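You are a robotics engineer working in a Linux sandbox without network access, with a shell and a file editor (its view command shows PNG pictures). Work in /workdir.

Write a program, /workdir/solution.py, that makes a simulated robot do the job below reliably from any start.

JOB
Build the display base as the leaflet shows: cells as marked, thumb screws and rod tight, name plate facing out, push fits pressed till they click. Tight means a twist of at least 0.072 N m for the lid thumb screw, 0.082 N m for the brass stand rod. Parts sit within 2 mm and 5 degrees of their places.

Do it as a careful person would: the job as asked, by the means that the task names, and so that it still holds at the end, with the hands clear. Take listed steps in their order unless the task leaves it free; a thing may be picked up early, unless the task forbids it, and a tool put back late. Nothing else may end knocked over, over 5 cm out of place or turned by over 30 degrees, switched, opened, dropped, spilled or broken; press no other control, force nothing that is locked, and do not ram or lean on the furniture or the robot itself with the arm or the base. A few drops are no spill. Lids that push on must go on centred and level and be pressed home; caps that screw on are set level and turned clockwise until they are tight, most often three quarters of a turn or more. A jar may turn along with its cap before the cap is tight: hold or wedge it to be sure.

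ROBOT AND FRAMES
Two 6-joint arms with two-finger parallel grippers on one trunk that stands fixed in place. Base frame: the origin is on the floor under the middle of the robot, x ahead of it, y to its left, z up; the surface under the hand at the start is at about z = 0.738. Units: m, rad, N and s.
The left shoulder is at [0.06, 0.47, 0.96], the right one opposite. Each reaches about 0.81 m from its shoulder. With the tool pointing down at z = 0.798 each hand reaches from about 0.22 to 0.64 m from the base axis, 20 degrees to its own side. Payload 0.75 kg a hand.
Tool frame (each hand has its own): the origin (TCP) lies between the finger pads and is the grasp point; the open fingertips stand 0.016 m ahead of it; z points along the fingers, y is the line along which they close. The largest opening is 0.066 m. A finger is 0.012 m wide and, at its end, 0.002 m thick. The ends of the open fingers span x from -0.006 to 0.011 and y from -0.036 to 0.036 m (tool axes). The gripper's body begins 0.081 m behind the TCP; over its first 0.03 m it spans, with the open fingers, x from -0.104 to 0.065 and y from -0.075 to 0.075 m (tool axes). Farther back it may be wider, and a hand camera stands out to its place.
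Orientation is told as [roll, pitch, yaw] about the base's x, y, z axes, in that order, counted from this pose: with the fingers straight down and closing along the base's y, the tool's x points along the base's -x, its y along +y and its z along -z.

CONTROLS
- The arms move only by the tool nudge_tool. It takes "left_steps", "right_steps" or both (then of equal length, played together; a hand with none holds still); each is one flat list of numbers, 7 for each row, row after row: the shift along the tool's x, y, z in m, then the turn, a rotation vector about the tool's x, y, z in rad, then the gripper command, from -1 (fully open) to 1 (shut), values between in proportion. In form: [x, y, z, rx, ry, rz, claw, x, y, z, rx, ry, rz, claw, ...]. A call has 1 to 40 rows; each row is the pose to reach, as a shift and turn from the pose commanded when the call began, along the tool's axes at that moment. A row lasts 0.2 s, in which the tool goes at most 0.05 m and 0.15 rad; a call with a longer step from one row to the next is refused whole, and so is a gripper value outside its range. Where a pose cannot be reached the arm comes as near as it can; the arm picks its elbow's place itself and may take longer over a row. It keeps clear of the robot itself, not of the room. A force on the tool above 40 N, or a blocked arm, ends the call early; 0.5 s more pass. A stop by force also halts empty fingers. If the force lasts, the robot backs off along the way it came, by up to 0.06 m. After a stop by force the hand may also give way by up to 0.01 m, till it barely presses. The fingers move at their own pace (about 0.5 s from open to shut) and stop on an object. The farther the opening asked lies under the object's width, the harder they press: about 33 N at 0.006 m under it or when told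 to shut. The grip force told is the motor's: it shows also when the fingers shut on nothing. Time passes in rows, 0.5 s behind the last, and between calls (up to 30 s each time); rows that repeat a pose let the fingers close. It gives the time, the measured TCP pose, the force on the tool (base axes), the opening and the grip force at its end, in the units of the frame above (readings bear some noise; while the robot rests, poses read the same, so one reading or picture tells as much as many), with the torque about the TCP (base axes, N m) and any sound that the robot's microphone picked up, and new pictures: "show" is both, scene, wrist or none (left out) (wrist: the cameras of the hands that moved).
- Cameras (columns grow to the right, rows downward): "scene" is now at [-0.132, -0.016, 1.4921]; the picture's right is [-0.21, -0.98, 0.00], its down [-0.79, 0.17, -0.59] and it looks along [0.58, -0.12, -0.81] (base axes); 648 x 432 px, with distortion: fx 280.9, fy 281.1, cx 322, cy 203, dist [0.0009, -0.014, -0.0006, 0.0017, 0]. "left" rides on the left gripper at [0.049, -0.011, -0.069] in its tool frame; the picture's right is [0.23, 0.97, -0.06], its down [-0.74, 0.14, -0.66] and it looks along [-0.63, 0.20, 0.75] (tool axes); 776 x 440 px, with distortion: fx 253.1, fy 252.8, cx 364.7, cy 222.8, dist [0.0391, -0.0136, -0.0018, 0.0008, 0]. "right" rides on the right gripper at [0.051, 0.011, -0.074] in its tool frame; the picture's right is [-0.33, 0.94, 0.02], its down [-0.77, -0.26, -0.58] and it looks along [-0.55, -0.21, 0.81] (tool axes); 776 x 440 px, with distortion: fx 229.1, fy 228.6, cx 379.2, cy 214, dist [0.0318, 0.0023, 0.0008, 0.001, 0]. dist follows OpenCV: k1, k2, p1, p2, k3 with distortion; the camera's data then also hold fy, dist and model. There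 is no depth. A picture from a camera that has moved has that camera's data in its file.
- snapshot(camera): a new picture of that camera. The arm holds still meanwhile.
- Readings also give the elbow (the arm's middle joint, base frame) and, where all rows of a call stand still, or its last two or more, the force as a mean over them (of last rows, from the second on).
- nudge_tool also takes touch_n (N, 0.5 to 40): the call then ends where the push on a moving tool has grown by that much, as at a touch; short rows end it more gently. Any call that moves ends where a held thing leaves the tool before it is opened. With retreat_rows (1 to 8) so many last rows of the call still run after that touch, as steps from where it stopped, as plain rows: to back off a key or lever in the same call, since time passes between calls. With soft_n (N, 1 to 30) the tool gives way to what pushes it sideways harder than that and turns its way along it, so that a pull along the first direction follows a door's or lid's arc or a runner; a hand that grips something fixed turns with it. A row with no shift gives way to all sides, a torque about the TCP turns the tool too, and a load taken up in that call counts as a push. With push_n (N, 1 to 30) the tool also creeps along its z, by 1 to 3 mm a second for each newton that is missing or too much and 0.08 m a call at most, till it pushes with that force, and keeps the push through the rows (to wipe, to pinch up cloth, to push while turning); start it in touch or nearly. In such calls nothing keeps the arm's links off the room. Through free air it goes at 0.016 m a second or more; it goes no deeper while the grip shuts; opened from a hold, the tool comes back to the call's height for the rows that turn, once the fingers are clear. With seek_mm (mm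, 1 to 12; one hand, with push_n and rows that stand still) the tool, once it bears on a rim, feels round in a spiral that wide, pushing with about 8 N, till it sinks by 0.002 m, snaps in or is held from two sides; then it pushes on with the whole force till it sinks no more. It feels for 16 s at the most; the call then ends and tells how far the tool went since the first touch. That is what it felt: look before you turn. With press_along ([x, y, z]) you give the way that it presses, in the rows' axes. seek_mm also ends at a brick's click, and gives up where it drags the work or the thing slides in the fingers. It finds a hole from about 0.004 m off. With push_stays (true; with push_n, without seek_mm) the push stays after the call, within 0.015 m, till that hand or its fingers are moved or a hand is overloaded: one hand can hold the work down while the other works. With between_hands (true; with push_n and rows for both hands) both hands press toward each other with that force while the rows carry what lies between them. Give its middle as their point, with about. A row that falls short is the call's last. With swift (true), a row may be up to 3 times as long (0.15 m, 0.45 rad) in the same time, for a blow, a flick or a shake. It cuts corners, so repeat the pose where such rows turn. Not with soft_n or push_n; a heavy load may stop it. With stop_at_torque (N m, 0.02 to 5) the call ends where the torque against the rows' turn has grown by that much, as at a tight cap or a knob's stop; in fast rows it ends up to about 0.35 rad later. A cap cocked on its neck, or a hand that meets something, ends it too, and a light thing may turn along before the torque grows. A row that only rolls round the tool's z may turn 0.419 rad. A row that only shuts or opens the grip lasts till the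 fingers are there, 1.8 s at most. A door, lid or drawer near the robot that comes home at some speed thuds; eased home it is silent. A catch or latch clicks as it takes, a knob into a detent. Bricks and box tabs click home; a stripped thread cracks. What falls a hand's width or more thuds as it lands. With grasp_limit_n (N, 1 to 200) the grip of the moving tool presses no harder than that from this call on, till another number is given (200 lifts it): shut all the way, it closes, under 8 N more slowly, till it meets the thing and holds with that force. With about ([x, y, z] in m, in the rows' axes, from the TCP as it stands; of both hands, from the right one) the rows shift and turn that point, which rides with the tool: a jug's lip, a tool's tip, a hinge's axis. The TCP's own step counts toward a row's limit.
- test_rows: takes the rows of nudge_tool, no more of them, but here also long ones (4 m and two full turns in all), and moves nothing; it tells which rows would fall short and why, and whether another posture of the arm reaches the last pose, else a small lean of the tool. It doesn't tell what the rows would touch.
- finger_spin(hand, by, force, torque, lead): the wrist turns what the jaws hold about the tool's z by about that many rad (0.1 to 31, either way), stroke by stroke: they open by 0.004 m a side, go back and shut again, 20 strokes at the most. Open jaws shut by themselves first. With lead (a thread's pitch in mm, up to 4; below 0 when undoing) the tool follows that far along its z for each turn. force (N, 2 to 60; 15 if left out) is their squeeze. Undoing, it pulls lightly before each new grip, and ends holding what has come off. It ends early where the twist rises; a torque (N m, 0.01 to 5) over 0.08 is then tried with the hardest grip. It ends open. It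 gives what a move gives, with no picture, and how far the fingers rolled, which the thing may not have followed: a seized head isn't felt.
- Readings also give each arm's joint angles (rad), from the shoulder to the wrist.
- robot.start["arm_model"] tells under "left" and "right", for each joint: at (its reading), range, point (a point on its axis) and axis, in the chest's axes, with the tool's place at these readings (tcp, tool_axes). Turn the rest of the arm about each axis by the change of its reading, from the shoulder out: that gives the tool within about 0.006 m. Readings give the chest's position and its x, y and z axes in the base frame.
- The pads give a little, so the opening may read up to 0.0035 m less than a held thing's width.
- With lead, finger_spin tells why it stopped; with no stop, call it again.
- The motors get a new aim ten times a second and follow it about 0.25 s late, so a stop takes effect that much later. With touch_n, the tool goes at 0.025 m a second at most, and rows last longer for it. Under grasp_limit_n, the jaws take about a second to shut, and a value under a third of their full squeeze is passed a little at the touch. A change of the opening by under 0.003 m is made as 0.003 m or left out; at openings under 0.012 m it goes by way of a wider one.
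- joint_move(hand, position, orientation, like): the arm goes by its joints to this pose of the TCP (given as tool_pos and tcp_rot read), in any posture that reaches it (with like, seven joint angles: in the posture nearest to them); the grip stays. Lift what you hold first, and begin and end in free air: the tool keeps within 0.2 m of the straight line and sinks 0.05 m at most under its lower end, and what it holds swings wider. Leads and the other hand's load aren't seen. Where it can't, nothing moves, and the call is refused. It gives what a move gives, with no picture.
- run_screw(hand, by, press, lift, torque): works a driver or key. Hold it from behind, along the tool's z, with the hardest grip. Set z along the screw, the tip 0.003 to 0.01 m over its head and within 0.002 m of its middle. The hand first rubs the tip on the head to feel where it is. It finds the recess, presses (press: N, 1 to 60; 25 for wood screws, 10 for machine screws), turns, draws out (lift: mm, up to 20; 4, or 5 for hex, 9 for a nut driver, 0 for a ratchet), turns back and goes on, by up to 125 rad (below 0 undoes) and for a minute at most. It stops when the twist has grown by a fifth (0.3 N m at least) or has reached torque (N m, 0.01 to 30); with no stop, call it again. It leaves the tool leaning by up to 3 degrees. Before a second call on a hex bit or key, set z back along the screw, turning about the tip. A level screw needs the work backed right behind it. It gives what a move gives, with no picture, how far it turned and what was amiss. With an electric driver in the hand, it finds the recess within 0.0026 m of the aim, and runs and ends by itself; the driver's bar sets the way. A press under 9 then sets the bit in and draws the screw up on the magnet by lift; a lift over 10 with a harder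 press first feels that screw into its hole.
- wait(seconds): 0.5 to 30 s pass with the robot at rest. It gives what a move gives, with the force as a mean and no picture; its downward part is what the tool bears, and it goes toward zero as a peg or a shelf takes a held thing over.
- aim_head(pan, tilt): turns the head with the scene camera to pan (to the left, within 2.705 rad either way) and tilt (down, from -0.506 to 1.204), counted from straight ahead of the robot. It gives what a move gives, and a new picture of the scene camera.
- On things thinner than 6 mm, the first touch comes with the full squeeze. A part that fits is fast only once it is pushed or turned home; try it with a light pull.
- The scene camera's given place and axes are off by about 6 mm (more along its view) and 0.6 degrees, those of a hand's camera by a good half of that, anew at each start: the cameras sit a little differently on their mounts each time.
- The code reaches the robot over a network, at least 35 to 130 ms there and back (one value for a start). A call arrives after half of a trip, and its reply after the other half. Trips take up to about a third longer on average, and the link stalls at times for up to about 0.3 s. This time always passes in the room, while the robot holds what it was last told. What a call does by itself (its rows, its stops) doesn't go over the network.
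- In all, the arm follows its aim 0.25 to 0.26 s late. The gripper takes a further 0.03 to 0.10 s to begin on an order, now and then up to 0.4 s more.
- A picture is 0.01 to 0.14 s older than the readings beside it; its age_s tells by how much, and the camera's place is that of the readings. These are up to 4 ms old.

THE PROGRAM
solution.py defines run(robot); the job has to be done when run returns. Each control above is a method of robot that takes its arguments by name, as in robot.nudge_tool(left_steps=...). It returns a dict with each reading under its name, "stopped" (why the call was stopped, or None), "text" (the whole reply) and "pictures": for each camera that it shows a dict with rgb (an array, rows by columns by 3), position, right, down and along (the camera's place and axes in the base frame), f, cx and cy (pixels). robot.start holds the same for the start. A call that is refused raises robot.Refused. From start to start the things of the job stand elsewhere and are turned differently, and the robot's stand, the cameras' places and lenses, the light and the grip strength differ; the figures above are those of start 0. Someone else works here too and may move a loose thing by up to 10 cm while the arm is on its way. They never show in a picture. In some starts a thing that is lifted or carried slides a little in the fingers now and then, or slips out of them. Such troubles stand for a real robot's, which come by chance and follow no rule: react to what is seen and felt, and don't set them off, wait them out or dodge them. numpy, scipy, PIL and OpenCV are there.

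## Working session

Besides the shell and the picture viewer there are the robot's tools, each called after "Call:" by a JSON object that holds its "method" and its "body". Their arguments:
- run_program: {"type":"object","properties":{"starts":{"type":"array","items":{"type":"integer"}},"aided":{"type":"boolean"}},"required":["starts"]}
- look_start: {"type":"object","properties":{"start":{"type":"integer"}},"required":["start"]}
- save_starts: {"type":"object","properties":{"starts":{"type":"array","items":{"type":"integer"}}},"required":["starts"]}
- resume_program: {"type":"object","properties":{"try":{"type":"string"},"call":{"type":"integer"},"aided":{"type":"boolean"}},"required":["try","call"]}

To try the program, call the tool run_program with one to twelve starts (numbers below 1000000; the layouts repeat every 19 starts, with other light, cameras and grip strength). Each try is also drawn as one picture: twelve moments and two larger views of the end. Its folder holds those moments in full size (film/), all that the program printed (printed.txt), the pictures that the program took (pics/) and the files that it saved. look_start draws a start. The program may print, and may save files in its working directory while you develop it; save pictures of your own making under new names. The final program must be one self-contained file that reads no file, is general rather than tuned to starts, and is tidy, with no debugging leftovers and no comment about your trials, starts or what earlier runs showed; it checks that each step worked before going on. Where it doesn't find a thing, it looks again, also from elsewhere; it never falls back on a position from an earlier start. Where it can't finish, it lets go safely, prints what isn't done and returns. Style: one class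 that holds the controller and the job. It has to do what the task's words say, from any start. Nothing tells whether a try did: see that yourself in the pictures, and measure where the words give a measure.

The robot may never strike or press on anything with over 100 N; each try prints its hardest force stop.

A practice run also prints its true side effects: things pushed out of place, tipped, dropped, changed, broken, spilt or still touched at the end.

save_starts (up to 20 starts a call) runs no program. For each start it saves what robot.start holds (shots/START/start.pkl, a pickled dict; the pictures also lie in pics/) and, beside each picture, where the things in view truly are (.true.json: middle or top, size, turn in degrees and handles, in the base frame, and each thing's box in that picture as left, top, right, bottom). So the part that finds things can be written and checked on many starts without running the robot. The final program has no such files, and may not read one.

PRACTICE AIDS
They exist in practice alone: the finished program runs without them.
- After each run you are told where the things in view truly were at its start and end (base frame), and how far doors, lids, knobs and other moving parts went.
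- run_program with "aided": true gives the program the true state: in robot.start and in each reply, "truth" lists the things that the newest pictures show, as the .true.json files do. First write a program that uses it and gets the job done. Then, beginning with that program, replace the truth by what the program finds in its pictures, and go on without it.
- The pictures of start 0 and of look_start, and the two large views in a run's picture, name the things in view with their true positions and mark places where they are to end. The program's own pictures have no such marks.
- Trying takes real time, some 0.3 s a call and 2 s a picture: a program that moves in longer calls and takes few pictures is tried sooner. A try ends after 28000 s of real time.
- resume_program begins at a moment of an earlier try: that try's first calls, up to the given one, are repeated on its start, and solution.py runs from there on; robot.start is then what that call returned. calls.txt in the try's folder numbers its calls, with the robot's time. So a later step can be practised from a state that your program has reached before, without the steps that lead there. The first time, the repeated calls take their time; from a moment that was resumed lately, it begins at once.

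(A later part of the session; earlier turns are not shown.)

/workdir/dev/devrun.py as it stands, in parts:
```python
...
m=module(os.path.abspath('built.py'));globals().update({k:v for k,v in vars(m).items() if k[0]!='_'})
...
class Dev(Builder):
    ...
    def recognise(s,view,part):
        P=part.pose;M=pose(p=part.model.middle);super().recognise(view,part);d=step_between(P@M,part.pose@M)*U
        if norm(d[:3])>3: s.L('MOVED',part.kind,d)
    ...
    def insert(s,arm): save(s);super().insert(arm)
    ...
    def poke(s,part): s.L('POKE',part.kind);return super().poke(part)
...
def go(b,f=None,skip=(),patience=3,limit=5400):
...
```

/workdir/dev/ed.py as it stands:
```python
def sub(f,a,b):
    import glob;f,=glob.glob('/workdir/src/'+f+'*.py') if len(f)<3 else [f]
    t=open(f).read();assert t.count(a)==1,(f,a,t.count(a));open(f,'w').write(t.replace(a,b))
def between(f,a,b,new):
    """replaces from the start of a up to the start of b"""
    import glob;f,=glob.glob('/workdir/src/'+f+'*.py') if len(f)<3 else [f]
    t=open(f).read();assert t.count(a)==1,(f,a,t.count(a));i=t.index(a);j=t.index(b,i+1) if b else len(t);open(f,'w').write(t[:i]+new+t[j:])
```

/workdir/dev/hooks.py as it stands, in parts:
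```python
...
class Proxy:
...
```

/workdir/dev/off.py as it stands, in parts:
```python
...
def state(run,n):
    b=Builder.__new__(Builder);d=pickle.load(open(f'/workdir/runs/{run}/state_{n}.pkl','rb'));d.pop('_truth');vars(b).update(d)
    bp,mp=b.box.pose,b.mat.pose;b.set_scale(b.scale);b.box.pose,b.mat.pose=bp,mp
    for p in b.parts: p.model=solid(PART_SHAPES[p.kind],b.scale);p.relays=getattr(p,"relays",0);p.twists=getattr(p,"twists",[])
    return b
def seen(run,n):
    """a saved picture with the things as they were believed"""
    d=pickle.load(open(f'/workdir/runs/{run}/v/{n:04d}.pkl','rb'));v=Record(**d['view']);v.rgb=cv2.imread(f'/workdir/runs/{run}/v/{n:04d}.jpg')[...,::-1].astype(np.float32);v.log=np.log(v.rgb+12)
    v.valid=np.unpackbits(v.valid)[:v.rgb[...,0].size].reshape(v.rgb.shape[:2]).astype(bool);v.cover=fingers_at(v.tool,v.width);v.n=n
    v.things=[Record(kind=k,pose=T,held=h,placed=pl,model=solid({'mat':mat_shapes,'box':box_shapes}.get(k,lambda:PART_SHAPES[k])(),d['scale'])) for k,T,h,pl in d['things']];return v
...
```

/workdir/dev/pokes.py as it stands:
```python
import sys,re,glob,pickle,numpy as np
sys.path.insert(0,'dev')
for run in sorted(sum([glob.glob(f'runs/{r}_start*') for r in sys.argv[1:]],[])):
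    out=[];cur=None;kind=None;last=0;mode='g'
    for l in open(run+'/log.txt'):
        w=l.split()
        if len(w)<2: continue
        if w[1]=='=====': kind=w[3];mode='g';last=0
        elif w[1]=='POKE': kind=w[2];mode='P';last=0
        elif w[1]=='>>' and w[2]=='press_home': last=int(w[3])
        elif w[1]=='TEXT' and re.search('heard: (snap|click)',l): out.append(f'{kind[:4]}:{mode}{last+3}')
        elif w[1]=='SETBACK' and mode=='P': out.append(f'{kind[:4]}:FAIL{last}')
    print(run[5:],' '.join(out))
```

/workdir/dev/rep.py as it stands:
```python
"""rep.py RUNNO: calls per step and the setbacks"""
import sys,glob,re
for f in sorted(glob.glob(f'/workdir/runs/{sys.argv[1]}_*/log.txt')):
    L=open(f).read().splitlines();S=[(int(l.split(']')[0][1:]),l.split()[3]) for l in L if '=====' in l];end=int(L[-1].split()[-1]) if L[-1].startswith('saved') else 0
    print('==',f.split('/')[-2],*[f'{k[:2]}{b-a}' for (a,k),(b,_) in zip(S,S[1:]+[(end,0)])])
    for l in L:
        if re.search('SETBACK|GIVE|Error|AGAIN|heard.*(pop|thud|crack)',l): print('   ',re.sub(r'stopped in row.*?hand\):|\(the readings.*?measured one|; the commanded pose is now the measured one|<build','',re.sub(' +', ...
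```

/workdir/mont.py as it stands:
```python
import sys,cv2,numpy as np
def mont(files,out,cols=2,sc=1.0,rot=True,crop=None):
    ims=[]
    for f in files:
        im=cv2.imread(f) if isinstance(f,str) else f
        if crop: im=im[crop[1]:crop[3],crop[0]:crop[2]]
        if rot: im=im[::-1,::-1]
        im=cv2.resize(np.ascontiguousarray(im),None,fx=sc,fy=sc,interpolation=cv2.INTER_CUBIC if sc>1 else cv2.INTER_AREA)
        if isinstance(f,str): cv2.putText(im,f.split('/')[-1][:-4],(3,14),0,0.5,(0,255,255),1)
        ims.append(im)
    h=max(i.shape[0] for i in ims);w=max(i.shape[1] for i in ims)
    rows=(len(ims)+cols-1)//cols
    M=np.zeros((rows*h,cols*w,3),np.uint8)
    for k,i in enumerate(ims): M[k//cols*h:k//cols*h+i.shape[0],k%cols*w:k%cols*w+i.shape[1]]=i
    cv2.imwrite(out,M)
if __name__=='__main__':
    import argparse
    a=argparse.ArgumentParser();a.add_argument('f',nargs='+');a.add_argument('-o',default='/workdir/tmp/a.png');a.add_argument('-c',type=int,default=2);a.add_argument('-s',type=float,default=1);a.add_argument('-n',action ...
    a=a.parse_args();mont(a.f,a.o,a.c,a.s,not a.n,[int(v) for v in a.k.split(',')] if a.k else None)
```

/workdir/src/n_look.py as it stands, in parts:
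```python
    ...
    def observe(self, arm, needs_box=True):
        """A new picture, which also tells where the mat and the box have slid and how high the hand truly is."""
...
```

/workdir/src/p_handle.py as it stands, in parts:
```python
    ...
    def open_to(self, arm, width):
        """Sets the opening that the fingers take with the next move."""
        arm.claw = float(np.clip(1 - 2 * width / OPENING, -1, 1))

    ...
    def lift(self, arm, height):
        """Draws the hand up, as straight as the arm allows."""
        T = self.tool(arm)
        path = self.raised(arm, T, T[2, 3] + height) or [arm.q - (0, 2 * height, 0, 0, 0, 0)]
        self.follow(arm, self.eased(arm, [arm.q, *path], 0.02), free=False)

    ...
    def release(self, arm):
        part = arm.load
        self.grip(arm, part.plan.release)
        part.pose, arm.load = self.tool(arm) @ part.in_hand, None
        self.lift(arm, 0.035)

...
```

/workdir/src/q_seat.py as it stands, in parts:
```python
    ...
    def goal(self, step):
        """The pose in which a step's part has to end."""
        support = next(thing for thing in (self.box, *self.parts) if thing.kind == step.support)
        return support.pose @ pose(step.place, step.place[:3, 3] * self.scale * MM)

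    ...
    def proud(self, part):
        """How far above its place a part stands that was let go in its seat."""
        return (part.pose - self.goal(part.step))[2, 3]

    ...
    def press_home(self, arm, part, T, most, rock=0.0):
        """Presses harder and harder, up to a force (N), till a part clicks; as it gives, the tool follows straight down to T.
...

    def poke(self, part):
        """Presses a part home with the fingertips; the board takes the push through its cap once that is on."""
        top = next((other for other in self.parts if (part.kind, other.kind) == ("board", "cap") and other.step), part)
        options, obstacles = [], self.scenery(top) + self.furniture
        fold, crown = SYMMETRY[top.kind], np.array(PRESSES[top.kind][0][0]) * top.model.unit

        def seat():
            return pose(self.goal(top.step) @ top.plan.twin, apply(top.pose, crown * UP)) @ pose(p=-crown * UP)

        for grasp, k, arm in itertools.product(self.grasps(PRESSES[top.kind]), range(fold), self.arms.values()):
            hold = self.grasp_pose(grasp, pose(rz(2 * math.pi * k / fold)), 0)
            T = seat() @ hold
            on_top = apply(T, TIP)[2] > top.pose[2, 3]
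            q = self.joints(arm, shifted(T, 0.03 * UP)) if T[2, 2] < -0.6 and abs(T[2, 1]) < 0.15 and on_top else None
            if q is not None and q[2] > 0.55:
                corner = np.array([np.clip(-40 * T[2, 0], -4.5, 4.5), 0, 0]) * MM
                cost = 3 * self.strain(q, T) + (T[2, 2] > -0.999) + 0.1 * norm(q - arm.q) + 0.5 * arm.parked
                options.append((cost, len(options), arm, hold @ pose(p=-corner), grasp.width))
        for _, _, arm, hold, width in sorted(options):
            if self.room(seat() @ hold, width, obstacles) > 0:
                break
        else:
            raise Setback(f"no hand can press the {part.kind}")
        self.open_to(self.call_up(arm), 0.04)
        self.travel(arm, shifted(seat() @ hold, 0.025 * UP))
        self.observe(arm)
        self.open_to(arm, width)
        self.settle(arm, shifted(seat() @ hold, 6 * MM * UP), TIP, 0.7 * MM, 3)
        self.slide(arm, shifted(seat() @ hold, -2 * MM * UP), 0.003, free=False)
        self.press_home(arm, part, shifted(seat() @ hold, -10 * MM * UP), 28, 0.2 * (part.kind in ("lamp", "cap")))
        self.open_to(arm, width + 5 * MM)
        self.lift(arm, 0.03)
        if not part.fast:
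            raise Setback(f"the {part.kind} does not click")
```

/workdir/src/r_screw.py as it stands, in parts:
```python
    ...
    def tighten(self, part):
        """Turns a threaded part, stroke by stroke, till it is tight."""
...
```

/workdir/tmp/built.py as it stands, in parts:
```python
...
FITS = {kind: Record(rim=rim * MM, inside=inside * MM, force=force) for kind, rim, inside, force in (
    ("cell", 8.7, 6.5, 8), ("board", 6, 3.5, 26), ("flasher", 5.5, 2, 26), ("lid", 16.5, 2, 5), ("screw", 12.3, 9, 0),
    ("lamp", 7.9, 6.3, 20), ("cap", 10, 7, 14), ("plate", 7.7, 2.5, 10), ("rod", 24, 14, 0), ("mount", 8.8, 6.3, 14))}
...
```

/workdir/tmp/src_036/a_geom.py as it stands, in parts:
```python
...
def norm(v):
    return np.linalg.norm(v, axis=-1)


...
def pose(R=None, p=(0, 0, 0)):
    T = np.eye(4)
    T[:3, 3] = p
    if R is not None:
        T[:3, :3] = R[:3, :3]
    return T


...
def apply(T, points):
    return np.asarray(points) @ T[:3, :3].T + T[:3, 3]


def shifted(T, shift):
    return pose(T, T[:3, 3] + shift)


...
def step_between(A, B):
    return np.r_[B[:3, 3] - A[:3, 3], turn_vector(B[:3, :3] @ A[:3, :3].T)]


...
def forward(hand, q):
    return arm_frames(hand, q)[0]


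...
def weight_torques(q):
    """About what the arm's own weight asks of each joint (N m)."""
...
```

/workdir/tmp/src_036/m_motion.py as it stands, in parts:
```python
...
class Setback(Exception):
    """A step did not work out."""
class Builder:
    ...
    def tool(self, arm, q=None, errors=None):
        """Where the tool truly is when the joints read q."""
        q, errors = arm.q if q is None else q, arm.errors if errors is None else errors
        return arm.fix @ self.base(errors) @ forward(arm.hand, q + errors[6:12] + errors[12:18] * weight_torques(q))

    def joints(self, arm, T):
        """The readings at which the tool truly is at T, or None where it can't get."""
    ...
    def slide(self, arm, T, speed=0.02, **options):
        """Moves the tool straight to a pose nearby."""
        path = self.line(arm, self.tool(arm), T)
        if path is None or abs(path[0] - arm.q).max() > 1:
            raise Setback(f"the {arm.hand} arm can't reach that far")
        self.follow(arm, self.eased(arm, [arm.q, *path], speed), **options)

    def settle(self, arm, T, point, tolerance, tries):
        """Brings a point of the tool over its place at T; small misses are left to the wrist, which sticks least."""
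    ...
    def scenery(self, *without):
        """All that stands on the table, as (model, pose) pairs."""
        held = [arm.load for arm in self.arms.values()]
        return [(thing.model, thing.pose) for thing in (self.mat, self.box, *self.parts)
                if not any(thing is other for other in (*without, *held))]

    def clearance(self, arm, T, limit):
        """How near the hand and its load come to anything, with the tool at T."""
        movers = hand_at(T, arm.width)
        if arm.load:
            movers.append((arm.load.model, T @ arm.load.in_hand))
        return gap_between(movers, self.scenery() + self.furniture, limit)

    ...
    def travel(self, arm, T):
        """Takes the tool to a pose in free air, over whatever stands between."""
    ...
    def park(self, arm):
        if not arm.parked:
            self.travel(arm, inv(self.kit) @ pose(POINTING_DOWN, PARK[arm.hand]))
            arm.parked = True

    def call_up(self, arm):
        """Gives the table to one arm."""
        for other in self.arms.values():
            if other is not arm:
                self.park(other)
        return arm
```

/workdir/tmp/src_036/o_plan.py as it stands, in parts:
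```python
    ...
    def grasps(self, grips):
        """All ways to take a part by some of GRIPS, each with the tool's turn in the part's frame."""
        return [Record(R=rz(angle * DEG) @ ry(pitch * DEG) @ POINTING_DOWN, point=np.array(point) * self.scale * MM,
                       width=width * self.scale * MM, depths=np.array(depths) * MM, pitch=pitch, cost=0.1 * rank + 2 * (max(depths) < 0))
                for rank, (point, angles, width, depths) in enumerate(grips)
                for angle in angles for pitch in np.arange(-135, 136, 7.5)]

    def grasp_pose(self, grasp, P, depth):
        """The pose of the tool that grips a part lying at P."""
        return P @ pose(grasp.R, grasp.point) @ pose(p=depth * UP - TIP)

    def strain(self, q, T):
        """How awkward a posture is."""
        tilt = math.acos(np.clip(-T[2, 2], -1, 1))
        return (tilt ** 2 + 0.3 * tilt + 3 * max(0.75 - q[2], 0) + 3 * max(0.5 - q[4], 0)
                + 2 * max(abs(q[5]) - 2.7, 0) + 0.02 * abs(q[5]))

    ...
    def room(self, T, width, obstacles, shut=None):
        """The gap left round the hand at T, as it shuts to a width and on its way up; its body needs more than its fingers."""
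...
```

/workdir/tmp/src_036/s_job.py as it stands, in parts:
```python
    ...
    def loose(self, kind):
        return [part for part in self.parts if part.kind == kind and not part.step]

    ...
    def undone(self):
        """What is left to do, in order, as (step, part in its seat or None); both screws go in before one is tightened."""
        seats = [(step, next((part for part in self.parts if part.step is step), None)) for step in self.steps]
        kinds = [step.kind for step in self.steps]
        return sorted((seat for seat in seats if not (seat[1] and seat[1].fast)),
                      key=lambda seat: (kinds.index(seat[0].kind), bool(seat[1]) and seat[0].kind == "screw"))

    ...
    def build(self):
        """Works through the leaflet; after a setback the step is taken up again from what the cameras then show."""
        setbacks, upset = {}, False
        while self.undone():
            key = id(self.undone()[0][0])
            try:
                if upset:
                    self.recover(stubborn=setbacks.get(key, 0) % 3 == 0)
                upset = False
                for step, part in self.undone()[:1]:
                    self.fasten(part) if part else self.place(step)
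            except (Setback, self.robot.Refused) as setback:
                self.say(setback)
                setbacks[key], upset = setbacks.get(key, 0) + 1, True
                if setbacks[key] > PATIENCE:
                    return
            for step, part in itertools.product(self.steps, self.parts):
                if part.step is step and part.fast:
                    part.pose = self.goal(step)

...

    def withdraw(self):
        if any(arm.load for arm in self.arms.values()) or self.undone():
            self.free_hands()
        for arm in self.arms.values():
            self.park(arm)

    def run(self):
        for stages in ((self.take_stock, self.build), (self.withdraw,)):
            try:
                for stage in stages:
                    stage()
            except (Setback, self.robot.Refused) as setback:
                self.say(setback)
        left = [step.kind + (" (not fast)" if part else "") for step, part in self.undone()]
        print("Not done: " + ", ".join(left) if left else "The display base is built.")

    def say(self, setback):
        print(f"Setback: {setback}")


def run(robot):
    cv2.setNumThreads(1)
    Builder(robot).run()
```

```bash
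cd /workdir && export OMP_NUM_THREADS=1 OPENBLAS_NUM_THREADS=1 && PYTHONPATH=dev python - <<'E'
from ed import *
between('q','    def poke(self',None,'''    def poke(self, part):
        """Presses a part home with the fingertips; the board takes the push through its cap once that is on."""
        top = next((other for other in self.parts if (part.kind, other.kind) == ("board", "cap") and other.step), part)
        options, obstacles = [], self.scenery(top) + self.furniture
        fold, crown = SYMMETRY[top.kind], np.array(PRESSES[top.kind][0][0]) * top.model.unit * UP

        def home():
            return self.goal(top.step) @ top.plan.twin

        def above(height):
            return shifted(home(), apply(top.pose, crown) - apply(home(), crown) + height * UP)

        for grasp, k, arm in itertools.product(self.grasps(PRESSES[top.kind]), range(fold), self.arms.values()):
            hold = self.grasp_pose(grasp, pose(rz(2 * math.pi * k / fold)), 0)
            T = home() @ hold
            on_top = apply(T, TIP)[2] > home()[2, 3]
            q = self.joints(arm, above(0.025) @ hold) if T[2, 2] < -0.6 and abs(T[2, 1]) < 0.15 and on_top else None
            if q is not None and q[2] > 0.55:
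                corner = np.array([np.clip(-40 * T[2, 0], -4.5, 4.5), 0, 0]) * MM
                cost = 3 * self.strain(q, T) + (T[2, 2] > -0.999) + 0.1 * norm(q - arm.q) + 0.5 * arm.parked
                options.append((cost, len(options), arm, hold @ pose(p=-corner), grasp.width))
        for _, _, arm, hold, width in sorted(options):
            if self.room(above(0) @ hold, width, obstacles) > 0:
                break
        else:
            raise Setback(f"no hand can press the {part.kind}")
        self.open_to(self.call_up(arm), 0.04)
        self.travel(arm, above(0.022) @ hold)
        self.observe(arm)
        self.open_to(arm, width)
        self.settle(arm, above(6 * MM) @ hold, TIP, 0.7 * MM, 3)
        self.slide(arm, above(-2 * MM) @ hold, 0.003, free=False)
        self.press_home(arm, part, shifted(home() @ hold, -6 * MM * UP), 28, 0.2 * (part.kind in ("lamp", "cap")))
        self.open_to(arm, width + 5 * MM)
        self.lift(arm, 0.03)
        if not part.fast:
            raise Setback(f"the {part.kind} does not click")

''')
between('s','    def withdraw(self','    def say(self','''    def withdraw(self):
        """Takes the hands away; what one still holds is first set down right where it is."""
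        for arm in self.arms.values():
            if arm.load:
                T = self.tool(arm)
                self.slide(arm, shifted(T, -self.clearance(arm, T, 0.2) * UP), 0.005, free=False)
                self.release(arm)
            self.park(arm)

    def attempt(self, stage):
        try:
            stage()
        except (Setback, self.robot.Refused) as setback:
            self.say(setback)
            return False
        return True

    def run(self):
        if self.attempt(self.take_stock):
            self.build()
        if self.undone():
            self.attempt(self.free_hands)
        if not self.attempt(self.withdraw) and self.attempt(self.free_hands):
            self.attempt(self.withdraw)
        left = [step.kind + (" (not fast)" if part else "") for step, part in self.undone()]
        print("Not done: " + ", ".join(left) if left else "The display base is built.")

''')
sub('s','setbacks.get(key, 0) % 3 == 0','setbacks.get(key, 0) % 4 == 3')
E
cat > tmp/x4.py <<'E'
# dry run of tighten and poke
import sys;sys.path.insert(0,'/workdir/dev')
from off import *
def rig(b):
    def send(arm,aims,swift=False):
        q=aims[-1]
        for _ in range(4): q=aims[-1]+DROOP*weight_torques(q)
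        arm.q=q;arm.read=forward(arm.hand,q);arm.aim=aims[-1];arm.width=max((1-arm.claw)/2*OPENING,.0142);print(sys._getframe(2).f_code.co_name,len(aims),end=', ')
    b.send=send;b.observe=lambda *a,**k:None;b.refit=lambda v,p,*a:(shifted(b.goal(p.step),max(b.proud(p)-.0007,.001)*UP),1)
for run,n in (('036_start36',362),('036_start38',409)):
    b=state(run,n);rig(b);b.tighten(b.in_work);print(np.array(b.in_work.twists)[:,0])
b=state('036_start35',507);rig(b);p=b.loose('lamp')[0];p.step=[s for s in b.steps if s.kind=='lamp'][0];p.plan=Record(twin=np.eye(4));p.pose=shifted(b.goal(p.step),.004*UP)
try: b.poke(p)
except Setback as e: print(e)
b=state('036_start25',510);v=seen('036_start25',516);v.arm=b.arms[v.arm]
for t,u in zip((b.mat,b.box,*b.parts),v.things): t.pose=u.pose
b.look=lambda a:v;b.observe(v.arm);part=b.loose('plate')[0];P=part.pose;b.recognise(v,part);print(step_between(P,part.pose)*U)
E
python tmp/x4.py | cut -c1-1500
```

```text
travel 53, slide 6, slide 5, slide 5, stroke 2, twist 10, twist 10, twist 9, press 3, stroke 33, slide 4, slide 5, slide 4, stroke 2, twist 10, press 3, stroke 18, slide 4, slide 4, slide 4, stroke 2, twist 10, press 3, stroke 18, slide 5, slide 5, slide 4, stroke 2, twist 10, press 3, stroke 18, slide 4, slide 5, slide 4, stroke 2, twist 10, press 3, stroke 18, slide 5, slide 5, slide 4, stroke 2, twist 10, press 3, stroke 18, slide 4, slide 4, slide 4, stroke 2, twist 10, press 3, stroke 18, slide 3, slide 4, slide 3, stroke 2, twist 10, press 3, stroke 18, slide 4, slide 4, slide 4, stroke 2, twist 10, press 3, stroke 18, slide 5, slide 5, slide 4, stroke 2, twist 10, press 3, stroke 18, slide 4, slide 5, slide 4, stroke 2, twist 10, press 3, stroke 18, slide 5, slide 5, slide 4, stroke 2, twist 10, press 3, stroke 18, slide 4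, slide 4, slide 4, stroke 2, twist 10, press 3, stroke 18, slide 3, slide 4, slide 3, stroke 2, twist 10, press 3, stroke 4, slide 7, lift 7, [0.31 0.31 0.28 0.31 0.31 0.31 0.31 0.31 0.31 0.31 0.31 0.31 0.31 0.31 0.31 0.31]
travel 41, Traceback (most recent call last):
  File "/workdir/tmp/x4.py", line 11, in <module>
    b=state(run,n);rig(b);b.tighten(b.in_work);print(np.array(b.in_work.twists)[:,0])
                          ~~~~~~~~~^^^^^^^^^^^
  File "/workdir/tmp/built.py", line 1908, in tighten
    self.travel(arm, holds()[0] @ pose(p=-0.025 * UP))
    ~~~~~~~~~~~^^^^^^^^^^^^^^^^^^^^^^^^^^^^^^^^^^^^^^^
  File "/workdir/tmp/built.py", line 1140, in travel
    self.follow(arm, self.eased(arm, route))
    ~~~~~~~~~~~^^^^^^^^^^^^^^^^^^^^^^^^^^^^^
  File "/workdir/tmp/built.py", line 1027, in follow
    self.halted([arm], f"the {arm.hand} arm fell short")
    ~~~~~~~~~~~^^^^^^^^^^^^^^^^^^^^^^^^^^^^^^^^^^^^^^^^^
  File "/workdir/tmp/built.py", line 1008, in halted
    raise Setback(reason)
built.Setback: the right arm fell short
```

```bash
cd /workdir && export OMP_NUM_THREADS=1 OPENBLAS_NUM_THREADS=1 && sed -i 's/^def rig(b):/m.FRICTION*=0;m.LOAD_FRICTION*=0\ndef rig(b):\n    for a in b.arms.values(): a.trim*=0/' tmp/x4.py && python tmp/x4.py | cut -c1-420; cat > solution.py <<'E'
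import sys; sys.path.insert(0,'/workdir/dev')
from devrun import *
def run(robot):
    m.FITS['lamp'].force=6
    go(Dev(Proxy(robot)),skip=('cell','board','flasher','cap','plate','mount','rod'),patience=3,limit=3000)
E
```

```text
travel 53, slide 7, stroke 2, twist 10, twist 10, twist 9, press 3, stroke 33, stroke 2, twist 10, twist 10, twist 9, press 3, stroke 33, stroke 2, twist 10, twist 10, twist 9, press 3, stroke 33, stroke 2, twist 10, twist 10, twist 9, press 3, stroke 33, stroke 2, twist 10, twist 10, twist 9, press 3, stroke 33, stroke 2, twist 10, twist 10, twist 9, press 3, stroke 33, stroke 2, twist 10, twist 10, twist 9, press 3
travel 41, slide 7, stroke 2, twist 22, press 3, stroke 28, stroke 2, twist 22, press 3, stroke 28, stroke 2, twist 22, press 3, stroke 28, stroke 2, twist 22, press 3, stroke 28, stroke 2, twist 22, press 3, stroke 28, stroke 2, twist 22, press 3, stroke 28, stroke 2, twist 22, press 3, stroke 28, stroke 2, twist 22, press 3, stroke 28, stroke 2, twist 22, press 3, stroke 28, stroke 2, twist 22, press 3, stroke 28, 
travel 13, slide 6, slide 5, press_home 18, press 4, lift 7, the lamp does not click
[ 0.11 -0.03  0.    0.02 -0.04 -1.27]
```

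Call:
{"method": "run_program", "body": {"starts": [35,24,34,26,38,36,30,31], "aided": true}}

```text
start 35: the program ran to its end; ended at 949 s after 435 calls; force stops 0; side effects: none; picture: runs/038_start35/film.png
truly, at the start (base frame, m): base lid middle [0.545, -0.311, 0.756], turned -82.0 degrees; name plate middle [0.356, -0.321, 0.759], turned 86.0 degrees; battery cell middle [0.389, 0.297, 0.754], turned -159.0 degrees; battery cell middle [0.584, 0.294, 0.754], turned 71.0 degrees; battery cell middle [0.394, 0.099, 0.755], turned -40.0 degrees; dimmer board middle [0.517, 0.163, 0.763], turned -168.0 degrees; flasher module middle [0.489, 0.273, 0.752], turned -179.0 degrees; lid thumb screw middle [0.318, -0.103, 0.755], turned 141.0 degrees; lid thumb screw middle [0.422, -0.303, 0.755], turned 170.0 degrees; dimmer cap middle [0.525, 0.328, 0.746], turned 22.0 degrees; uplight lamp middle [0.422, -0.401, 0.757], turned -124.0 degrees; uplight lamp middle [0.339, -0.219, 0.757], turned 121.0 degrees; brass stand rod middle [0.527, 0.26, 0.815], turned -89.0 degrees; hull mount middle [0.626, 0.15, 0.751], turned 118.0 degrees; display base box middle [0.483, -0.08, 0.764], turned -89.0 degrees; display base board middle [0.463, -0.08, 0.756], turned -89.0 degrees
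truly, at the end (base frame, m): base lid middle [0.478, -0.081, 0.784], turned -88.0 degrees; name plate middle [0.358, -0.322, 0.759], turned 86.0 degrees; battery cell middle [0.392, 0.296, 0.754], turned -159.0 degrees; battery cell middle [0.586, 0.293, 0.754], turned 71.0 degrees; battery cell middle [0.397, 0.097, 0.755], turned -40.0 degrees; dimmer board middle [0.519, 0.162, 0.763], turned -168.0 degrees; flasher module middle [0.492, 0.272, 0.752], turned -179.0 degrees; lid thumb screw middle [0.476, 0.0, 0.78], turned 158.0 degrees; lid thumb screw middle [0.482, -0.161, 0.78], turned -130.0 degrees; dimmer cap middle [0.525, 0.328, 0.746], turned 22.0 degrees; uplight lamp middle [0.508, -0.029, 0.791], turned -16.0 degrees; uplight lamp middle [0.512, -0.13, 0.791], turned 65.0 degrees; brass stand rod middle [0.53, 0.258, 0.815], turned -89.0 degrees; hull mount middle [0.626, 0.15, 0.751], turned 118.0 degrees; yellow duster middle [0.428, -0.66, 0.757], its own corners [[0.505, -0.595, 0.739], [0.523, -0.706, 0.739], [0.411, -0.619, 0.778], [0.37, -0.551, 0.74]], 23% lying open
calls 435 real 1968 wall 1857 cpu 92 failed [] undone [] setbacks 2

start 24: the program ran to its end; ended at 825 s after 352 calls; force stops 0; side effects: none; picture: runs/038_start24/film.png
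truly, at the start (base frame, m): base lid middle [0.534, -0.235, 0.76], turned -78.0 degrees; name plate middle [0.363, -0.309, 0.763], turned 85.0 degrees; battery cell middle [0.312, 0.19, 0.758], turned 122.0 degrees; battery cell middle [0.494, 0.224, 0.758], turned 55.0 degrees; battery cell middle [0.322, 0.369, 0.75], turned -121.0 degrees; dimmer board middle [0.416, 0.254, 0.772], turned 134.0 degrees; flasher module middle [0.452, 0.222, 0.757], turned 75.0 degrees; lid thumb screw middle [0.43, -0.313, 0.759], turned 83.0 degrees; lid thumb screw middle [0.355, -0.25, 0.759], turned 13.0 degrees; dimmer cap middle [0.423, -0.351, 0.759], turned 180.0 degrees; uplight lamp middle [0.356, -0.187, 0.762], turned -179.0 degrees; uplight lamp middle [0.458, 0.123, 0.762], turned -22.0 degrees; brass stand rod middle [0.493, 0.289, 0.818], turned -85.0 degrees; hull mount middle [0.545, 0.315, 0.765], turned 72.0 degrees; display base box middle [0.473, -0.045, 0.768], turned -85.0 degrees; display base board middle [0.454, -0.046, 0.76], turned -85.0 degrees
truly, at the end (base frame, m): base lid middle [0.471, -0.044, 0.788], turned -83.0 degrees; name plate middle [0.366, -0.308, 0.763], turned 85.0 degrees; battery cell middle [0.314, 0.191, 0.759], turned 122.0 degrees; battery cell middle [0.495, 0.226, 0.759], turned 55.0 degrees; battery cell middle [0.322, 0.369, 0.75], turned -121.0 degrees; dimmer board middle [0.419, 0.256, 0.772], turned 134.0 degrees; flasher module middle [0.454, 0.224, 0.757], turned 75.0 degrees; lid thumb screw middle [0.462, 0.034, 0.784], turned 138.0 degrees; lid thumb screw middle [0.48, -0.122, 0.784], turned 116.0 degrees; dimmer cap middle [0.425, -0.35, 0.759], turned 180.0 degrees; uplight lamp middle [0.507, -0.09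, 0.794], turned -144.0 degrees; uplight lamp middle [0.495, 0.009, 0.794], turned 152.0 degrees; brass stand rod middle [0.495, 0.29, 0.818], turned -85.0 degrees; hull mount middle [0.547, 0.317, 0.765], turned 72.0 degrees; yellow duster middle [0.46, -0.628, 0.762], its own corners [[0.533, -0.556, 0.744], [0.558, -0.666, 0.744], [0.441, -0.587, 0.783], [0.395, -0.522, 0.745]], 23% lying open
calls 352 real 1940 wall 1851 cpu 71 failed [] undone [] setbacks 0

start 34: the program ran to its end; ended at 868 s after 367 calls; force stops 0; side effects: none; picture: runs/038_start34/film.png
truly, at the start (base frame, m): base lid middle [0.565, -0.319, 0.76], turned -128.0 degrees; name plate middle [0.382, -0.236, 0.763], turned 88.0 degrees; battery cell middle [0.527, 0.202, 0.758], turned 176.0 degrees; battery cell middle [0.417, 0.286, 0.758], turned -59.0 degrees; battery cell middle [0.514, 0.383, 0.75], turned 3.0 degrees; dimmer board middle [0.619, 0.373, 0.762], turned 95.0 degrees; flasher module middle [0.413, 0.345, 0.756], turned 8.0 degrees; lid thumb screw middle [0.426, -0.244, 0.759], turned 65.0 degrees; lid thumb screw middle [0.538, -0.133, 0.759], turned 60.0 degrees; dimmer cap middle [0.422, -0.292, 0.759], turned 46.0 degrees; uplight lamp middle [0.405, 0.229, 0.761], turned 137.0 degrees; uplight lamp middle [0.363, -0.294, 0.761], turned -49.0 degrees; brass stand rod middle [0.595, 0.295, 0.816], turned -95.0 degrees; hull mount middle [0.627, 0.056, 0.764], turned -91.0 degrees; display base box middle [0.522, -0.02, 0.767], turned -95.0 degrees; display base board middle [0.504, -0.019, 0.76], turned -95.0 degrees
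truly, at the end (base frame, m): base lid middle [0.507, -0.011, 0.787], turned -90.0 degrees; name plate middle [0.385, -0.235, 0.763], turned 89.0 degrees; battery cell middle [0.529, 0.204, 0.758], turned 177.0 degrees; battery cell middle [0.419, 0.287, 0.758], turned -59.0 degrees; battery cell middle [0.514, 0.383, 0.75], turned 3.0 degrees; dimmer board middle [0.621, 0.375, 0.762], turned 94.0 degrees; flasher module middle [0.415, 0.346, 0.756], turned 8.0 degrees; lid thumb screw middle [0.508, -0.088, 0.783], turned -171.0 degrees; lid thumb screw middle [0.507, 0.064, 0.783], turned 72.0 degrees; dimmer cap middle [0.425, -0.291, 0.759], turned 46.0 degrees; uplight lamp middle [0.537, 0.037, 0.793], turned -12.0 degrees; uplight lamp middle [0.537, -0.059, 0.794], turned -133.0 degrees; brass stand rod middle [0.596, 0.296, 0.816], turned -95.0 degrees; hull mount middle [0.629, 0.058, 0.764], turned -91.0 degrees; yellow duster middle [0.413, -0.593, 0.762], its own corners [[0.497, -0.535, 0.744], [0.504, -0.647, 0.744], [0.401, -0.55, 0.783], [0.367, -0.478, 0.745]], 23% lying open
calls 367 real 2004 wall 1903 cpu 83 failed [] undone [] setbacks 0

start 26: the program ran to its end; ended at 944 s after 421 calls; force stops 0; side effects: none; picture: runs/038_start26/film.png
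truly, at the start (base frame, m): base lid middle [0.537, -0.292, 0.749], turned -79.0 degrees; name plate middle [0.357, -0.325, 0.752], turned 89.0 degrees; battery cell middle [0.349, 0.171, 0.747], turned 68.0 degrees; battery cell middle [0.449, 0.16, 0.747], turned -153.0 degrees; battery cell middle [0.488, 0.272, 0.747], turned -175.0 degrees; dimmer board middle [0.408, 0.318, 0.756], turned 16.0 degrees; flasher module middle [0.42, 0.086, 0.745], turned -58.0 degrees; lid thumb screw middle [0.34, -0.236, 0.748], turned 113.0 degrees; lid thumb screw middle [0.419, -0.257, 0.748], turned 0.0 degrees; dimmer cap middle [0.586, 0.342, 0.739], turned -8.0 degrees; uplight lamp middle [0.393, -0.146, 0.75], turned -127.0 degrees; uplight lamp middle [0.462, -0.373, 0.75], turned -66.0 degrees; brass stand rod middle [0.534, 0.272, 0.808], turned 70.0 degrees; hull mount middle [0.586, 0.054, 0.754], turned 21.0 degrees; display base box middle [0.492, -0.067, 0.757], turned -89.0 degrees; display base board middle [0.472, -0.068, 0.749], turned -89.0 degrees
truly, at the end (base frame, m): base lid middle [0.481, -0.063, 0.778], turned -86.0 degrees; name plate middle [0.357, -0.326, 0.752], turned 89.0 degrees; battery cell middle [0.347, 0.17, 0.747], turned 68.0 degrees; battery cell middle [0.448, 0.161, 0.747], turned -153.0 degrees; battery cell middle [0.488, 0.27, 0.747], turned -175.0 degrees; dimmer board middle [0.408, 0.317, 0.756], turned 16.0 degrees; flasher module middle [0.42, 0.085, 0.745], turned -58.0 degrees; lid thumb screw middle [0.475, 0.017, 0.774], turned -46.0 degrees; lid thumb screw middle [0.488, -0.143, 0.774], turned -8.0 degrees; dimmer cap middle [0.586, 0.342, 0.739], turned -8.0 degrees; uplight lamp middle [0.509, -0.01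, 0.785], turned -167.0 degrees; uplight lamp middle [0.517, -0.112, 0.784], turned 4.0 degrees; brass stand rod middle [0.533, 0.271, 0.808], turned 70.0 degrees; hull mount middle [0.586, 0.053, 0.754], turned 21.0 degrees; yellow duster middle [0.44, -0.648, 0.75], its own corners [[0.518, -0.582, 0.732], [0.536, -0.692, 0.732], [0.424, -0.607, 0.771], [0.382, -0.539, 0.733]], 23% lying open
calls 421 real 2216 wall 2110 cpu 87 failed [] undone [] setbacks 0

start 38: the program ran to its end; ended at 853 s after 378 calls; force stops 0; side effects: none; picture: runs/038_start38/film.png
truly, at the start (base frame, m): base lid middle [0.566, -0.283, 0.755], turned 95.0 degrees; name plate middle [0.368, -0.329, 0.758], turned 82.0 degrees; battery cell middle [0.412, 0.286, 0.753], turned 133.0 degrees; battery cell middle [0.491, 0.169, 0.753], turned -112.0 degrees; battery cell middle [0.453, 0.076, 0.754], turned -96.0 degrees; dimmer board middle [0.397, 0.209, 0.77], turned 6.0 degrees; flasher module middle [0.321, 0.22, 0.752], turned -106.0 degrees; lid thumb screw middle [0.426, -0.347, 0.754], turned 75.0 degrees; lid thumb screw middle [0.388, -0.277, 0.754], turned 176.0 degrees; dimmer cap middle [0.36, -0.229, 0.754], turned 39.0 degrees; uplight lamp middle [0.389, -0.205, 0.757], turned 86.0 degrees; uplight lamp middle [0.344, 0.143, 0.757], turned -126.0 degrees; brass stand rod middle [0.516, 0.249, 0.814], turned 124.0 degrees; hull mount middle [0.584, 0.249, 0.76], turned -144.0 degrees; display base box middle [0.488, -0.09, 0.763], turned -86.0 degrees; display base board middle [0.469, -0.091, 0.755], turned -86.0 degrees
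truly, at the end (base frame, m): base lid middle [0.485, -0.091, 0.784], turned -85.0 degrees; name plate middle [0.369, -0.329, 0.758], turned 82.0 degrees; battery cell middle [0.413, 0.285, 0.753], turned 133.0 degrees; battery cell middle [0.492, 0.169, 0.754], turned -112.0 degrees; battery cell middle [0.455, 0.075, 0.754], turned -92.0 degrees; dimmer board middle [0.398, 0.208, 0.77], turned 6.0 degrees; flasher module middle [0.322, 0.22, 0.752], turned -106.0 degrees; lid thumb screw middle [0.492, -0.171, 0.78], turned 132.0 degrees; lid thumb screw middle [0.479, -0.011, 0.78], turned -64.0 degrees; dimmer cap middle [0.361, -0.23, 0.754], turned 39.0 degrees; uplight lamp middle [0.512, -0.038, 0.791], turned 62.0 degrees; uplight lamp middle [0.521, -0.139, 0.791], turned 177.0 degrees; brass stand rod middle [0.517, 0.249, 0.814], turned 123.0 degrees; hull mount middle [0.585, 0.248, 0.76], turned -144.0 degrees; yellow duster middle [0.462, -0.672, 0.757], its own corners [[0.536, -0.603, 0.739], [0.559, -0.713, 0.739], [0.443, -0.632, 0.778], [0.399, -0.566, 0.739]], 23% lying open
calls 378 real 2075 wall 1985 cpu 77 failed [] undone [] setbacks 0

start 36: the program ran to its end; ended at 780 s after 356 calls; force stops 0; side effects: none; picture: runs/038_start36/film.png
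truly, at the start (base frame, m): base lid middle [0.52, -0.345, 0.76], turned -86.0 degrees; name plate middle [0.363, -0.371, 0.763], turned 94.0 degrees; battery cell middle [0.432, 0.144, 0.758], turned -20.0 degrees; battery cell middle [0.405, 0.069, 0.761], turned -1.0 degrees; battery cell middle [0.291, 0.215, 0.758], turned -116.0 degrees; dimmer board middle [0.484, 0.274, 0.766], turned -114.0 degrees; flasher module middle [0.313, 0.104, 0.756], turned 38.0 degrees; lid thumb screw middle [0.393, -0.323, 0.759], turned 148.0 degrees; lid thumb screw middle [0.34, -0.312, 0.759], turned 109.0 degrees; dimmer cap middle [0.332, 0.224, 0.759], turned -164.0 degrees; uplight lamp middle [0.337, -0.352, 0.762], turned 22.0 degrees; uplight lamp middle [0.409, -0.384, 0.762], turned 159.0 degrees; brass stand rod middle [0.487, 0.213, 0.819], turned -86.0 degrees; hull mount middle [0.574, 0.011, 0.765], turned 120.0 degrees; display base box middle [0.462, -0.125, 0.768], turned -86.0 degrees; display base board middle [0.443, -0.126, 0.76], turned -86.0 degrees
truly, at the end (base frame, m): base lid middle [0.458, -0.129, 0.789], turned -84.0 degrees; name plate middle [0.363, -0.372, 0.763], turned 94.0 degrees; battery cell middle [0.433, 0.143, 0.758], turned -21.0 degrees; battery cell middle [0.406, 0.068, 0.761], turned -1.0 degrees; battery cell middle [0.291, 0.214, 0.758], turned -116.0 degrees; dimmer board middle [0.485, 0.274, 0.766], turned -114.0 degrees; flasher module middle [0.313, 0.103, 0.756], turned 38.0 degrees; lid thumb screw middle [0.466, -0.208, 0.785], turned -27.0 degrees; lid thumb screw middle [0.45, -0.049, 0.785], turned -153.0 degrees; dimmer cap middle [0.333, 0.223, 0.759], turned -164.0 degrees; uplight lamp middle [0.494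, -0.176, 0.796], turned 52.0 degrees; uplight lamp middle [0.484, -0.075, 0.795], turned -67.0 degrees; brass stand rod middle [0.487, 0.212, 0.819], turned -86.0 degrees; hull mount middle [0.574, 0.01, 0.765], turned 120.0 degrees; yellow duster middle [0.44, -0.708, 0.762], its own corners [[0.514, -0.637, 0.744], [0.538, -0.747, 0.744], [0.422, -0.667, 0.783], [0.377, -0.601, 0.744]], 23% lying open
calls 356 real 1775 wall 1695 cpu 69 failed [] undone [] setbacks 0

start 30: the program ran to its end; ended at 930 s after 400 calls; force stops 0; side effects: none; picture: runs/038_start30/film.png
truly, at the start (base frame, m): base lid middle [0.455, -0.342, 0.761], turned 86.0 degrees; name plate middle [0.306, -0.305, 0.764], turned 84.0 degrees; battery cell middle [0.439, 0.262, 0.759], turned -145.0 degrees; battery cell middle [0.364, 0.133, 0.759], turned -10.0 degrees; battery cell middle [0.459, 0.158, 0.759], turned 97.0 degrees; dimmer board middle [0.428, 0.057, 0.769], turned -119.0 degrees; flasher module middle [0.612, 0.27, 0.749], turned -3.0 degrees; lid thumb screw middle [0.356, -0.316, 0.76], turned -109.0 degrees; lid thumb screw middle [0.288, -0.252, 0.76], turned 57.0 degrees; dimmer cap middle [0.297, -0.369, 0.759], turned 102.0 degrees; uplight lamp middle [0.358, -0.387, 0.762], turned -151.0 degrees; uplight lamp middle [0.337, 0.262, 0.762], turned -145.0 degrees; brass stand rod middle [0.518, 0.225, 0.817], turned 27.0 degrees; hull mount middle [0.594, 0.012, 0.757], turned 18.0 degrees; display base box middle [0.44, -0.089, 0.768], turned -96.0 degrees; display base board middle [0.421, -0.087, 0.761], turned -96.0 degrees
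truly, at the end (base frame, m): base lid middle [0.434, -0.095, 0.788], turned -94.0 degrees; name plate middle [0.307, -0.307, 0.764], turned 84.0 degrees; battery cell middle [0.441, 0.259, 0.759], turned -145.0 degrees; battery cell middle [0.365, 0.132, 0.759], turned -10.0 degrees; battery cell middle [0.461, 0.156, 0.759], turned 97.0 degrees; dimmer board middle [0.429, 0.054, 0.769], turned -119.0 degrees; flasher module middle [0.612, 0.27, 0.749], turned -3.0 degrees; lid thumb screw middle [0.428, -0.171, 0.784], turned 128.0 degrees; lid thumb screw middle [0.44, -0.019, 0.784], turned -123.0 degrees; dimmer cap middle [0.298, -0.371, 0.759], turned 102.0 degrees; uplight lamp middle [0.467, -0.049, 0.794], turned 122.0 degrees; uplight lamp middle [0.46, -0.145, 0.794], turned -176.0 degrees; brass stand rod middle [0.519, 0.223, 0.817], turned 27.0 degrees; hull mount middle [0.594, 0.012, 0.757], turned 18.0 degrees; yellow duster middle [0.321, -0.66, 0.763], its own corners [[0.405, -0.603, 0.745], [0.41, -0.715, 0.745], [0.309, -0.617, 0.784], [0.276, -0.544, 0.745]], 23% lying open
calls 400 real 1941 wall 1851 cpu 77 failed [] undone [] setbacks 1

start 31: the program ran to its end; ended at 904 s after 404 calls; force stops 0; side effects: none; picture: runs/038_start31/film.png
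truly, at the start (base frame, m): base lid middle [0.513, -0.306, 0.762], turned -82.0 degrees; name plate middle [0.357, -0.319, 0.765], turned 78.0 degrees; battery cell middle [0.538, 0.272, 0.76], turned -41.0 degrees; battery cell middle [0.419, 0.283, 0.76], turned 168.0 degrees; battery cell middle [0.476, 0.268, 0.76], turned 69.0 degrees; dimmer board middle [0.387, 0.156, 0.774], turned -27.0 degrees; flasher module middle [0.396, 0.057, 0.759], turned -80.0 degrees; lid thumb screw middle [0.311, -0.248, 0.761], turned 82.0 degrees; lid thumb screw middle [0.391, -0.414, 0.761], turned -67.0 degrees; dimmer cap middle [0.312, -0.328, 0.761], turned 117.0 degrees; uplight lamp middle [0.349, -0.264, 0.764], turned -82.0 degrees; uplight lamp middle [0.514, 0.213, 0.764], turned 12.0 degrees; brass stand rod middle [0.532, 0.237, 0.82], turned 17.0 degrees; hull mount middle [0.573, -0.19, 0.767], turned 97.0 degrees; display base box middle [0.468, -0.091, 0.77], turned -93.0 degrees; display base board middle [0.449, -0.09, 0.762], turned -93.0 degrees
truly, at the end (base frame, m): base lid middle [0.464, -0.094, 0.79], turned -90.0 degrees; name plate middle [0.36, -0.321, 0.765], turned 78.0 degrees; battery cell middle [0.543, 0.27, 0.761], turned -41.0 degrees; battery cell middle [0.424, 0.282, 0.761], turned 168.0 degrees; battery cell middle [0.481, 0.266, 0.761], turned 69.0 degrees; dimmer board middle [0.391, 0.154, 0.774], turned -27.0 degrees; flasher module middle [0.4, 0.055, 0.759], turned -80.0 degrees; lid thumb screw middle [0.464, -0.016, 0.786], turned -114.0 degrees; lid thumb screw middle [0.465, -0.173, 0.786], turned -34.0 degrees; dimmer cap middle [0.316, -0.33, 0.761], turned 117.0 degrees; uplight lamp middle [0.495, -0.044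, 0.796], turned -23.0 degrees; uplight lamp middle [0.495, -0.144, 0.796], turned -147.0 degrees; brass stand rod middle [0.536, 0.235, 0.82], turned 17.0 degrees; hull mount middle [0.577, -0.192, 0.767], turned 97.0 degrees; yellow duster middle [0.377, -0.667, 0.764], its own corners [[0.458, -0.606, 0.746], [0.469, -0.717, 0.746], [0.363, -0.624, 0.785], [0.326, -0.553, 0.747]], 23% lying open
calls 404 real 2182 wall 2090 cpu 76 failed [] undone [] setbacks 0
```

```bash
cd /workdir; python dev/pokes.py 038; python dev/rep.py 038 | cut -c1-220; cat > dev/tw.sh <<'E'
#!/bin/bash
for d in /workdir/runs/$1_start*; do echo -n "== ${d##*start}"; grep -E "SWING|NOTE" $d/log.txt | sed 's/TRUE.*yaw/yaw/' | awk '/SWING/{printf "\n%s %s/%s:",$1,$4,$6;h=""} /NOTE/{if($3!=h){printf " |%.1f(%d)",$3,$9;h=$3} printf " %d",$4*100+.5}'; echo; done
E
bash dev/tw.sh 038
```

```text
038_start24 lamp:P9 lamp:P12
038_start26 lamp:P10 lamp:P15
038_start30 lamp:P9 lamp:P13
038_start31 lamp:P13 lamp:g9
038_start34 lamp:P10 lamp:g9
038_start35 lamp:P9 lamp:P13
038_start36 lamp:P18 lamp:P9
038_start38 lamp:P9 lamp:P12
== 038_start24 li29 sc29 sc176 la37 la38
== 038_start26 li31 sc28 sc236 la47 la39
== 038_start30 li31 sc27 sc186 la38 la24 la52
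    [334] the left arm can't reach that far travel<insert<place
== 038_start31 li78 sc26 sc177 la37 la44
== 038_start34 li31 sc23 sc213 la32 la27
== 038_start35 li54 sc24 sc230 la11 la34 la40
    [260] the fingers missed the screw stroke<tighten<fasten
    [352] the lamp is not where it was recognise<pick<fetch<place
== 038_start36 li30 sc43 sc167 la40 la35
== 038_start38 li33 sc28 sc185 la46 la49
== 24
[143] 335/0: |4.3(120) 6 0 6 |3.9(154) 4 2 4 |3.2(-172) 3 7 4 |2.6(-138) 2 2 8 |2.0(-103) 3 18 |1.3(116) 18 |1.4(114) 19
[197] 165/-12: |4.6(70) 0 |4.4(-87) 6 |4.1(116) 3 |3.7(-41) 1 |3.5(161) 1 |3.2(4) 4 |2.9(-153) 3 |2.5(49) 5 |2.2(-108) 2 |1.8(146) 15 |1.6(143) 15 |1.6(140) 13 |1.6(137) 14
== 26
[144] 335/0: |4.2(-180) 4 0 2 |3.5(-146) 3 6 2 |2.9(-114) 1 5 |2.6(15) 6 6 5 |1.8(48) -2 3 3 |1.3(83) 1 19 |0.9(-11) 16 |0.6(-13) 19
[206] 135/-30: |4.4(103) -1 |4.1(-26) 2 |4.0(-153) 1 |3.7(79) 2 |3.4(-50) 0 |3.1(-176) 6 |2.8(57) 0 |2.6(-71) 5 |2.4(163) 0 |2.2(36) 0 |1.9(-94) 3 |1.7(139) 0 |1.4(12) 0 |1.0(-29) 11 |0.9(-32) 15 |1.0(-34) 10 |1.0(-37) 3 |1.0(-39) 8 |1.0(-42) 13 |0.9(-44) 16 |0.8(-46) 13
== 30
[142] 335/0: |4.0(-110) 1 -1 -1 |4.0(-76) 6 5 7 |3.6(-43) 4 1 -1 |3.0(-9) 6 8 6 |2.2(25) 2 6 14 |1.1(129) 14 |0.8(127) 9 |0.9(126) 14
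[204] 175/-12: |4.2(-85) 0 |4.0(110) 5 |3.7(-58) 0 |3.4(135) 3 |2.9(-31) 5 |2.7(161) 3 |2.4(-4) 2 |2.1(-174) 0 |1.8(21) 5 |1.3(-111) 14 |1.3(-114) 8 |1.2(-117) 10 |1.2(-120) 13 |1.1(-123) 14
== 31
[191] 340/0: |3.5(107) 3 6 1 |3.2(135) 1 4 0 |2.7(163) 3 8 6 |1.9(-167) 3 6 11 |1.5(-34) 17 |1.2(-36) 10 |1.1(-37) 10
[243] 155/-30: |3.8(-35) 5 |3.5(175) 4 |3.3(29) 5 |2.9(-118) -2 |2.6(96) 6 |2.2(-51) 5 |1.9(163) 3 |1.6(13) -2 |1.4(-103) 12 |1.2(-106) 11 |1.2(-109) 8 12 |1.2(-114) 13
== 34
[139] 335/0: |4.2(175) 4 6 2 |3.4(-146) 3 6 0 |2.6(-112) 1 4 7 |1.9(-77) 5 2 0 |1.6(-44) 5 10 |1.0(-176) 13 |0.7(-178) 12 |0.7(-179) 11
[202] 140/-30: |3.8(15) 1 |3.5(-117) 2 |3.2(110) 3 |3.0(-24) 3 |2.7(-158) 4 |2.4(68) -1 |2.1(-66) 4 |1.8(160) 6 |1.5(28) 2 |1.1(-101) 9 |0.9(128) 6 |0.6(87) 11 |0.6(85) 7 |0.6(82) 2 |0.8(80) 8 |0.6(77) 11 |0.7(75) 7 |0.7(73) 12
== 35
[163] 335/0: |4.4(85) 6 7 7 |3.6(119) 5 4 0 |3.3(153) 0 8 2 |2.3(-174) 2 3 4 |1.9(-141) 2 5 2 |0.5(-107) 13 |0.2(-130) 25 |0.3(-132) 24
[222] 140/-30: |4.6(-44) 8 |4.3(-179) -2 |4.1(47) 4 |3.7(-86) 0
[268] 130/-30: |3.3(153) 7 |3.1(30) 1 |2.8(-92) 4 |2.5(146) 2 |2.3(23) 2 |1.9(-97) 1 |1.7(139) 0 |1.4(18) 1 |1.0(-106) 3 |0.7(165) 16 |0.8(161) 22 |0.7(158) 20
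== 36
[158] 340/0: |4.2(164) 4 6 5 |3.6(-167) 8 |3.0(110) 2 -1 4 |2.0(138) 0 6 4 |1.2(166) 3 2 13 11 |1.0(-28) 13 |1.1(-30) 13
[218] 340/0: |4.4(39) 1 4 8 |3.9(67) 4 3 3 |3.4(97) 3 6 4 |3.1(128) 6 3 4 |2.4(-149) 8 |2.4(-150) 10 |2.3(-151) 12 |2.3(-153) 11 |2.4(-154) 11
== 38
[141] 340/0: |4.9(-127) 1 2 -1 |4.6(-97) 6 5 0 |3.3(-69) 6 4 0 |3.1(-41) 2 3 1 |2.1(-11) 7 6 20 |1.8(130) 18
[196] 135/-30: |4.4(-6) -3 |4.3(-134) 9 |4.0(98) 2 |3.7(-28) 4 |3.6(-157) 5 |3.3(75) 4 |2.9(-50) 2 |2.8(-179) 0 |2.5(52) 6 |2.1(-73) 2 |1.8(159) 6 |1.5(31) 7 |1.1(-61) 18 |1.0(-64) 18
```

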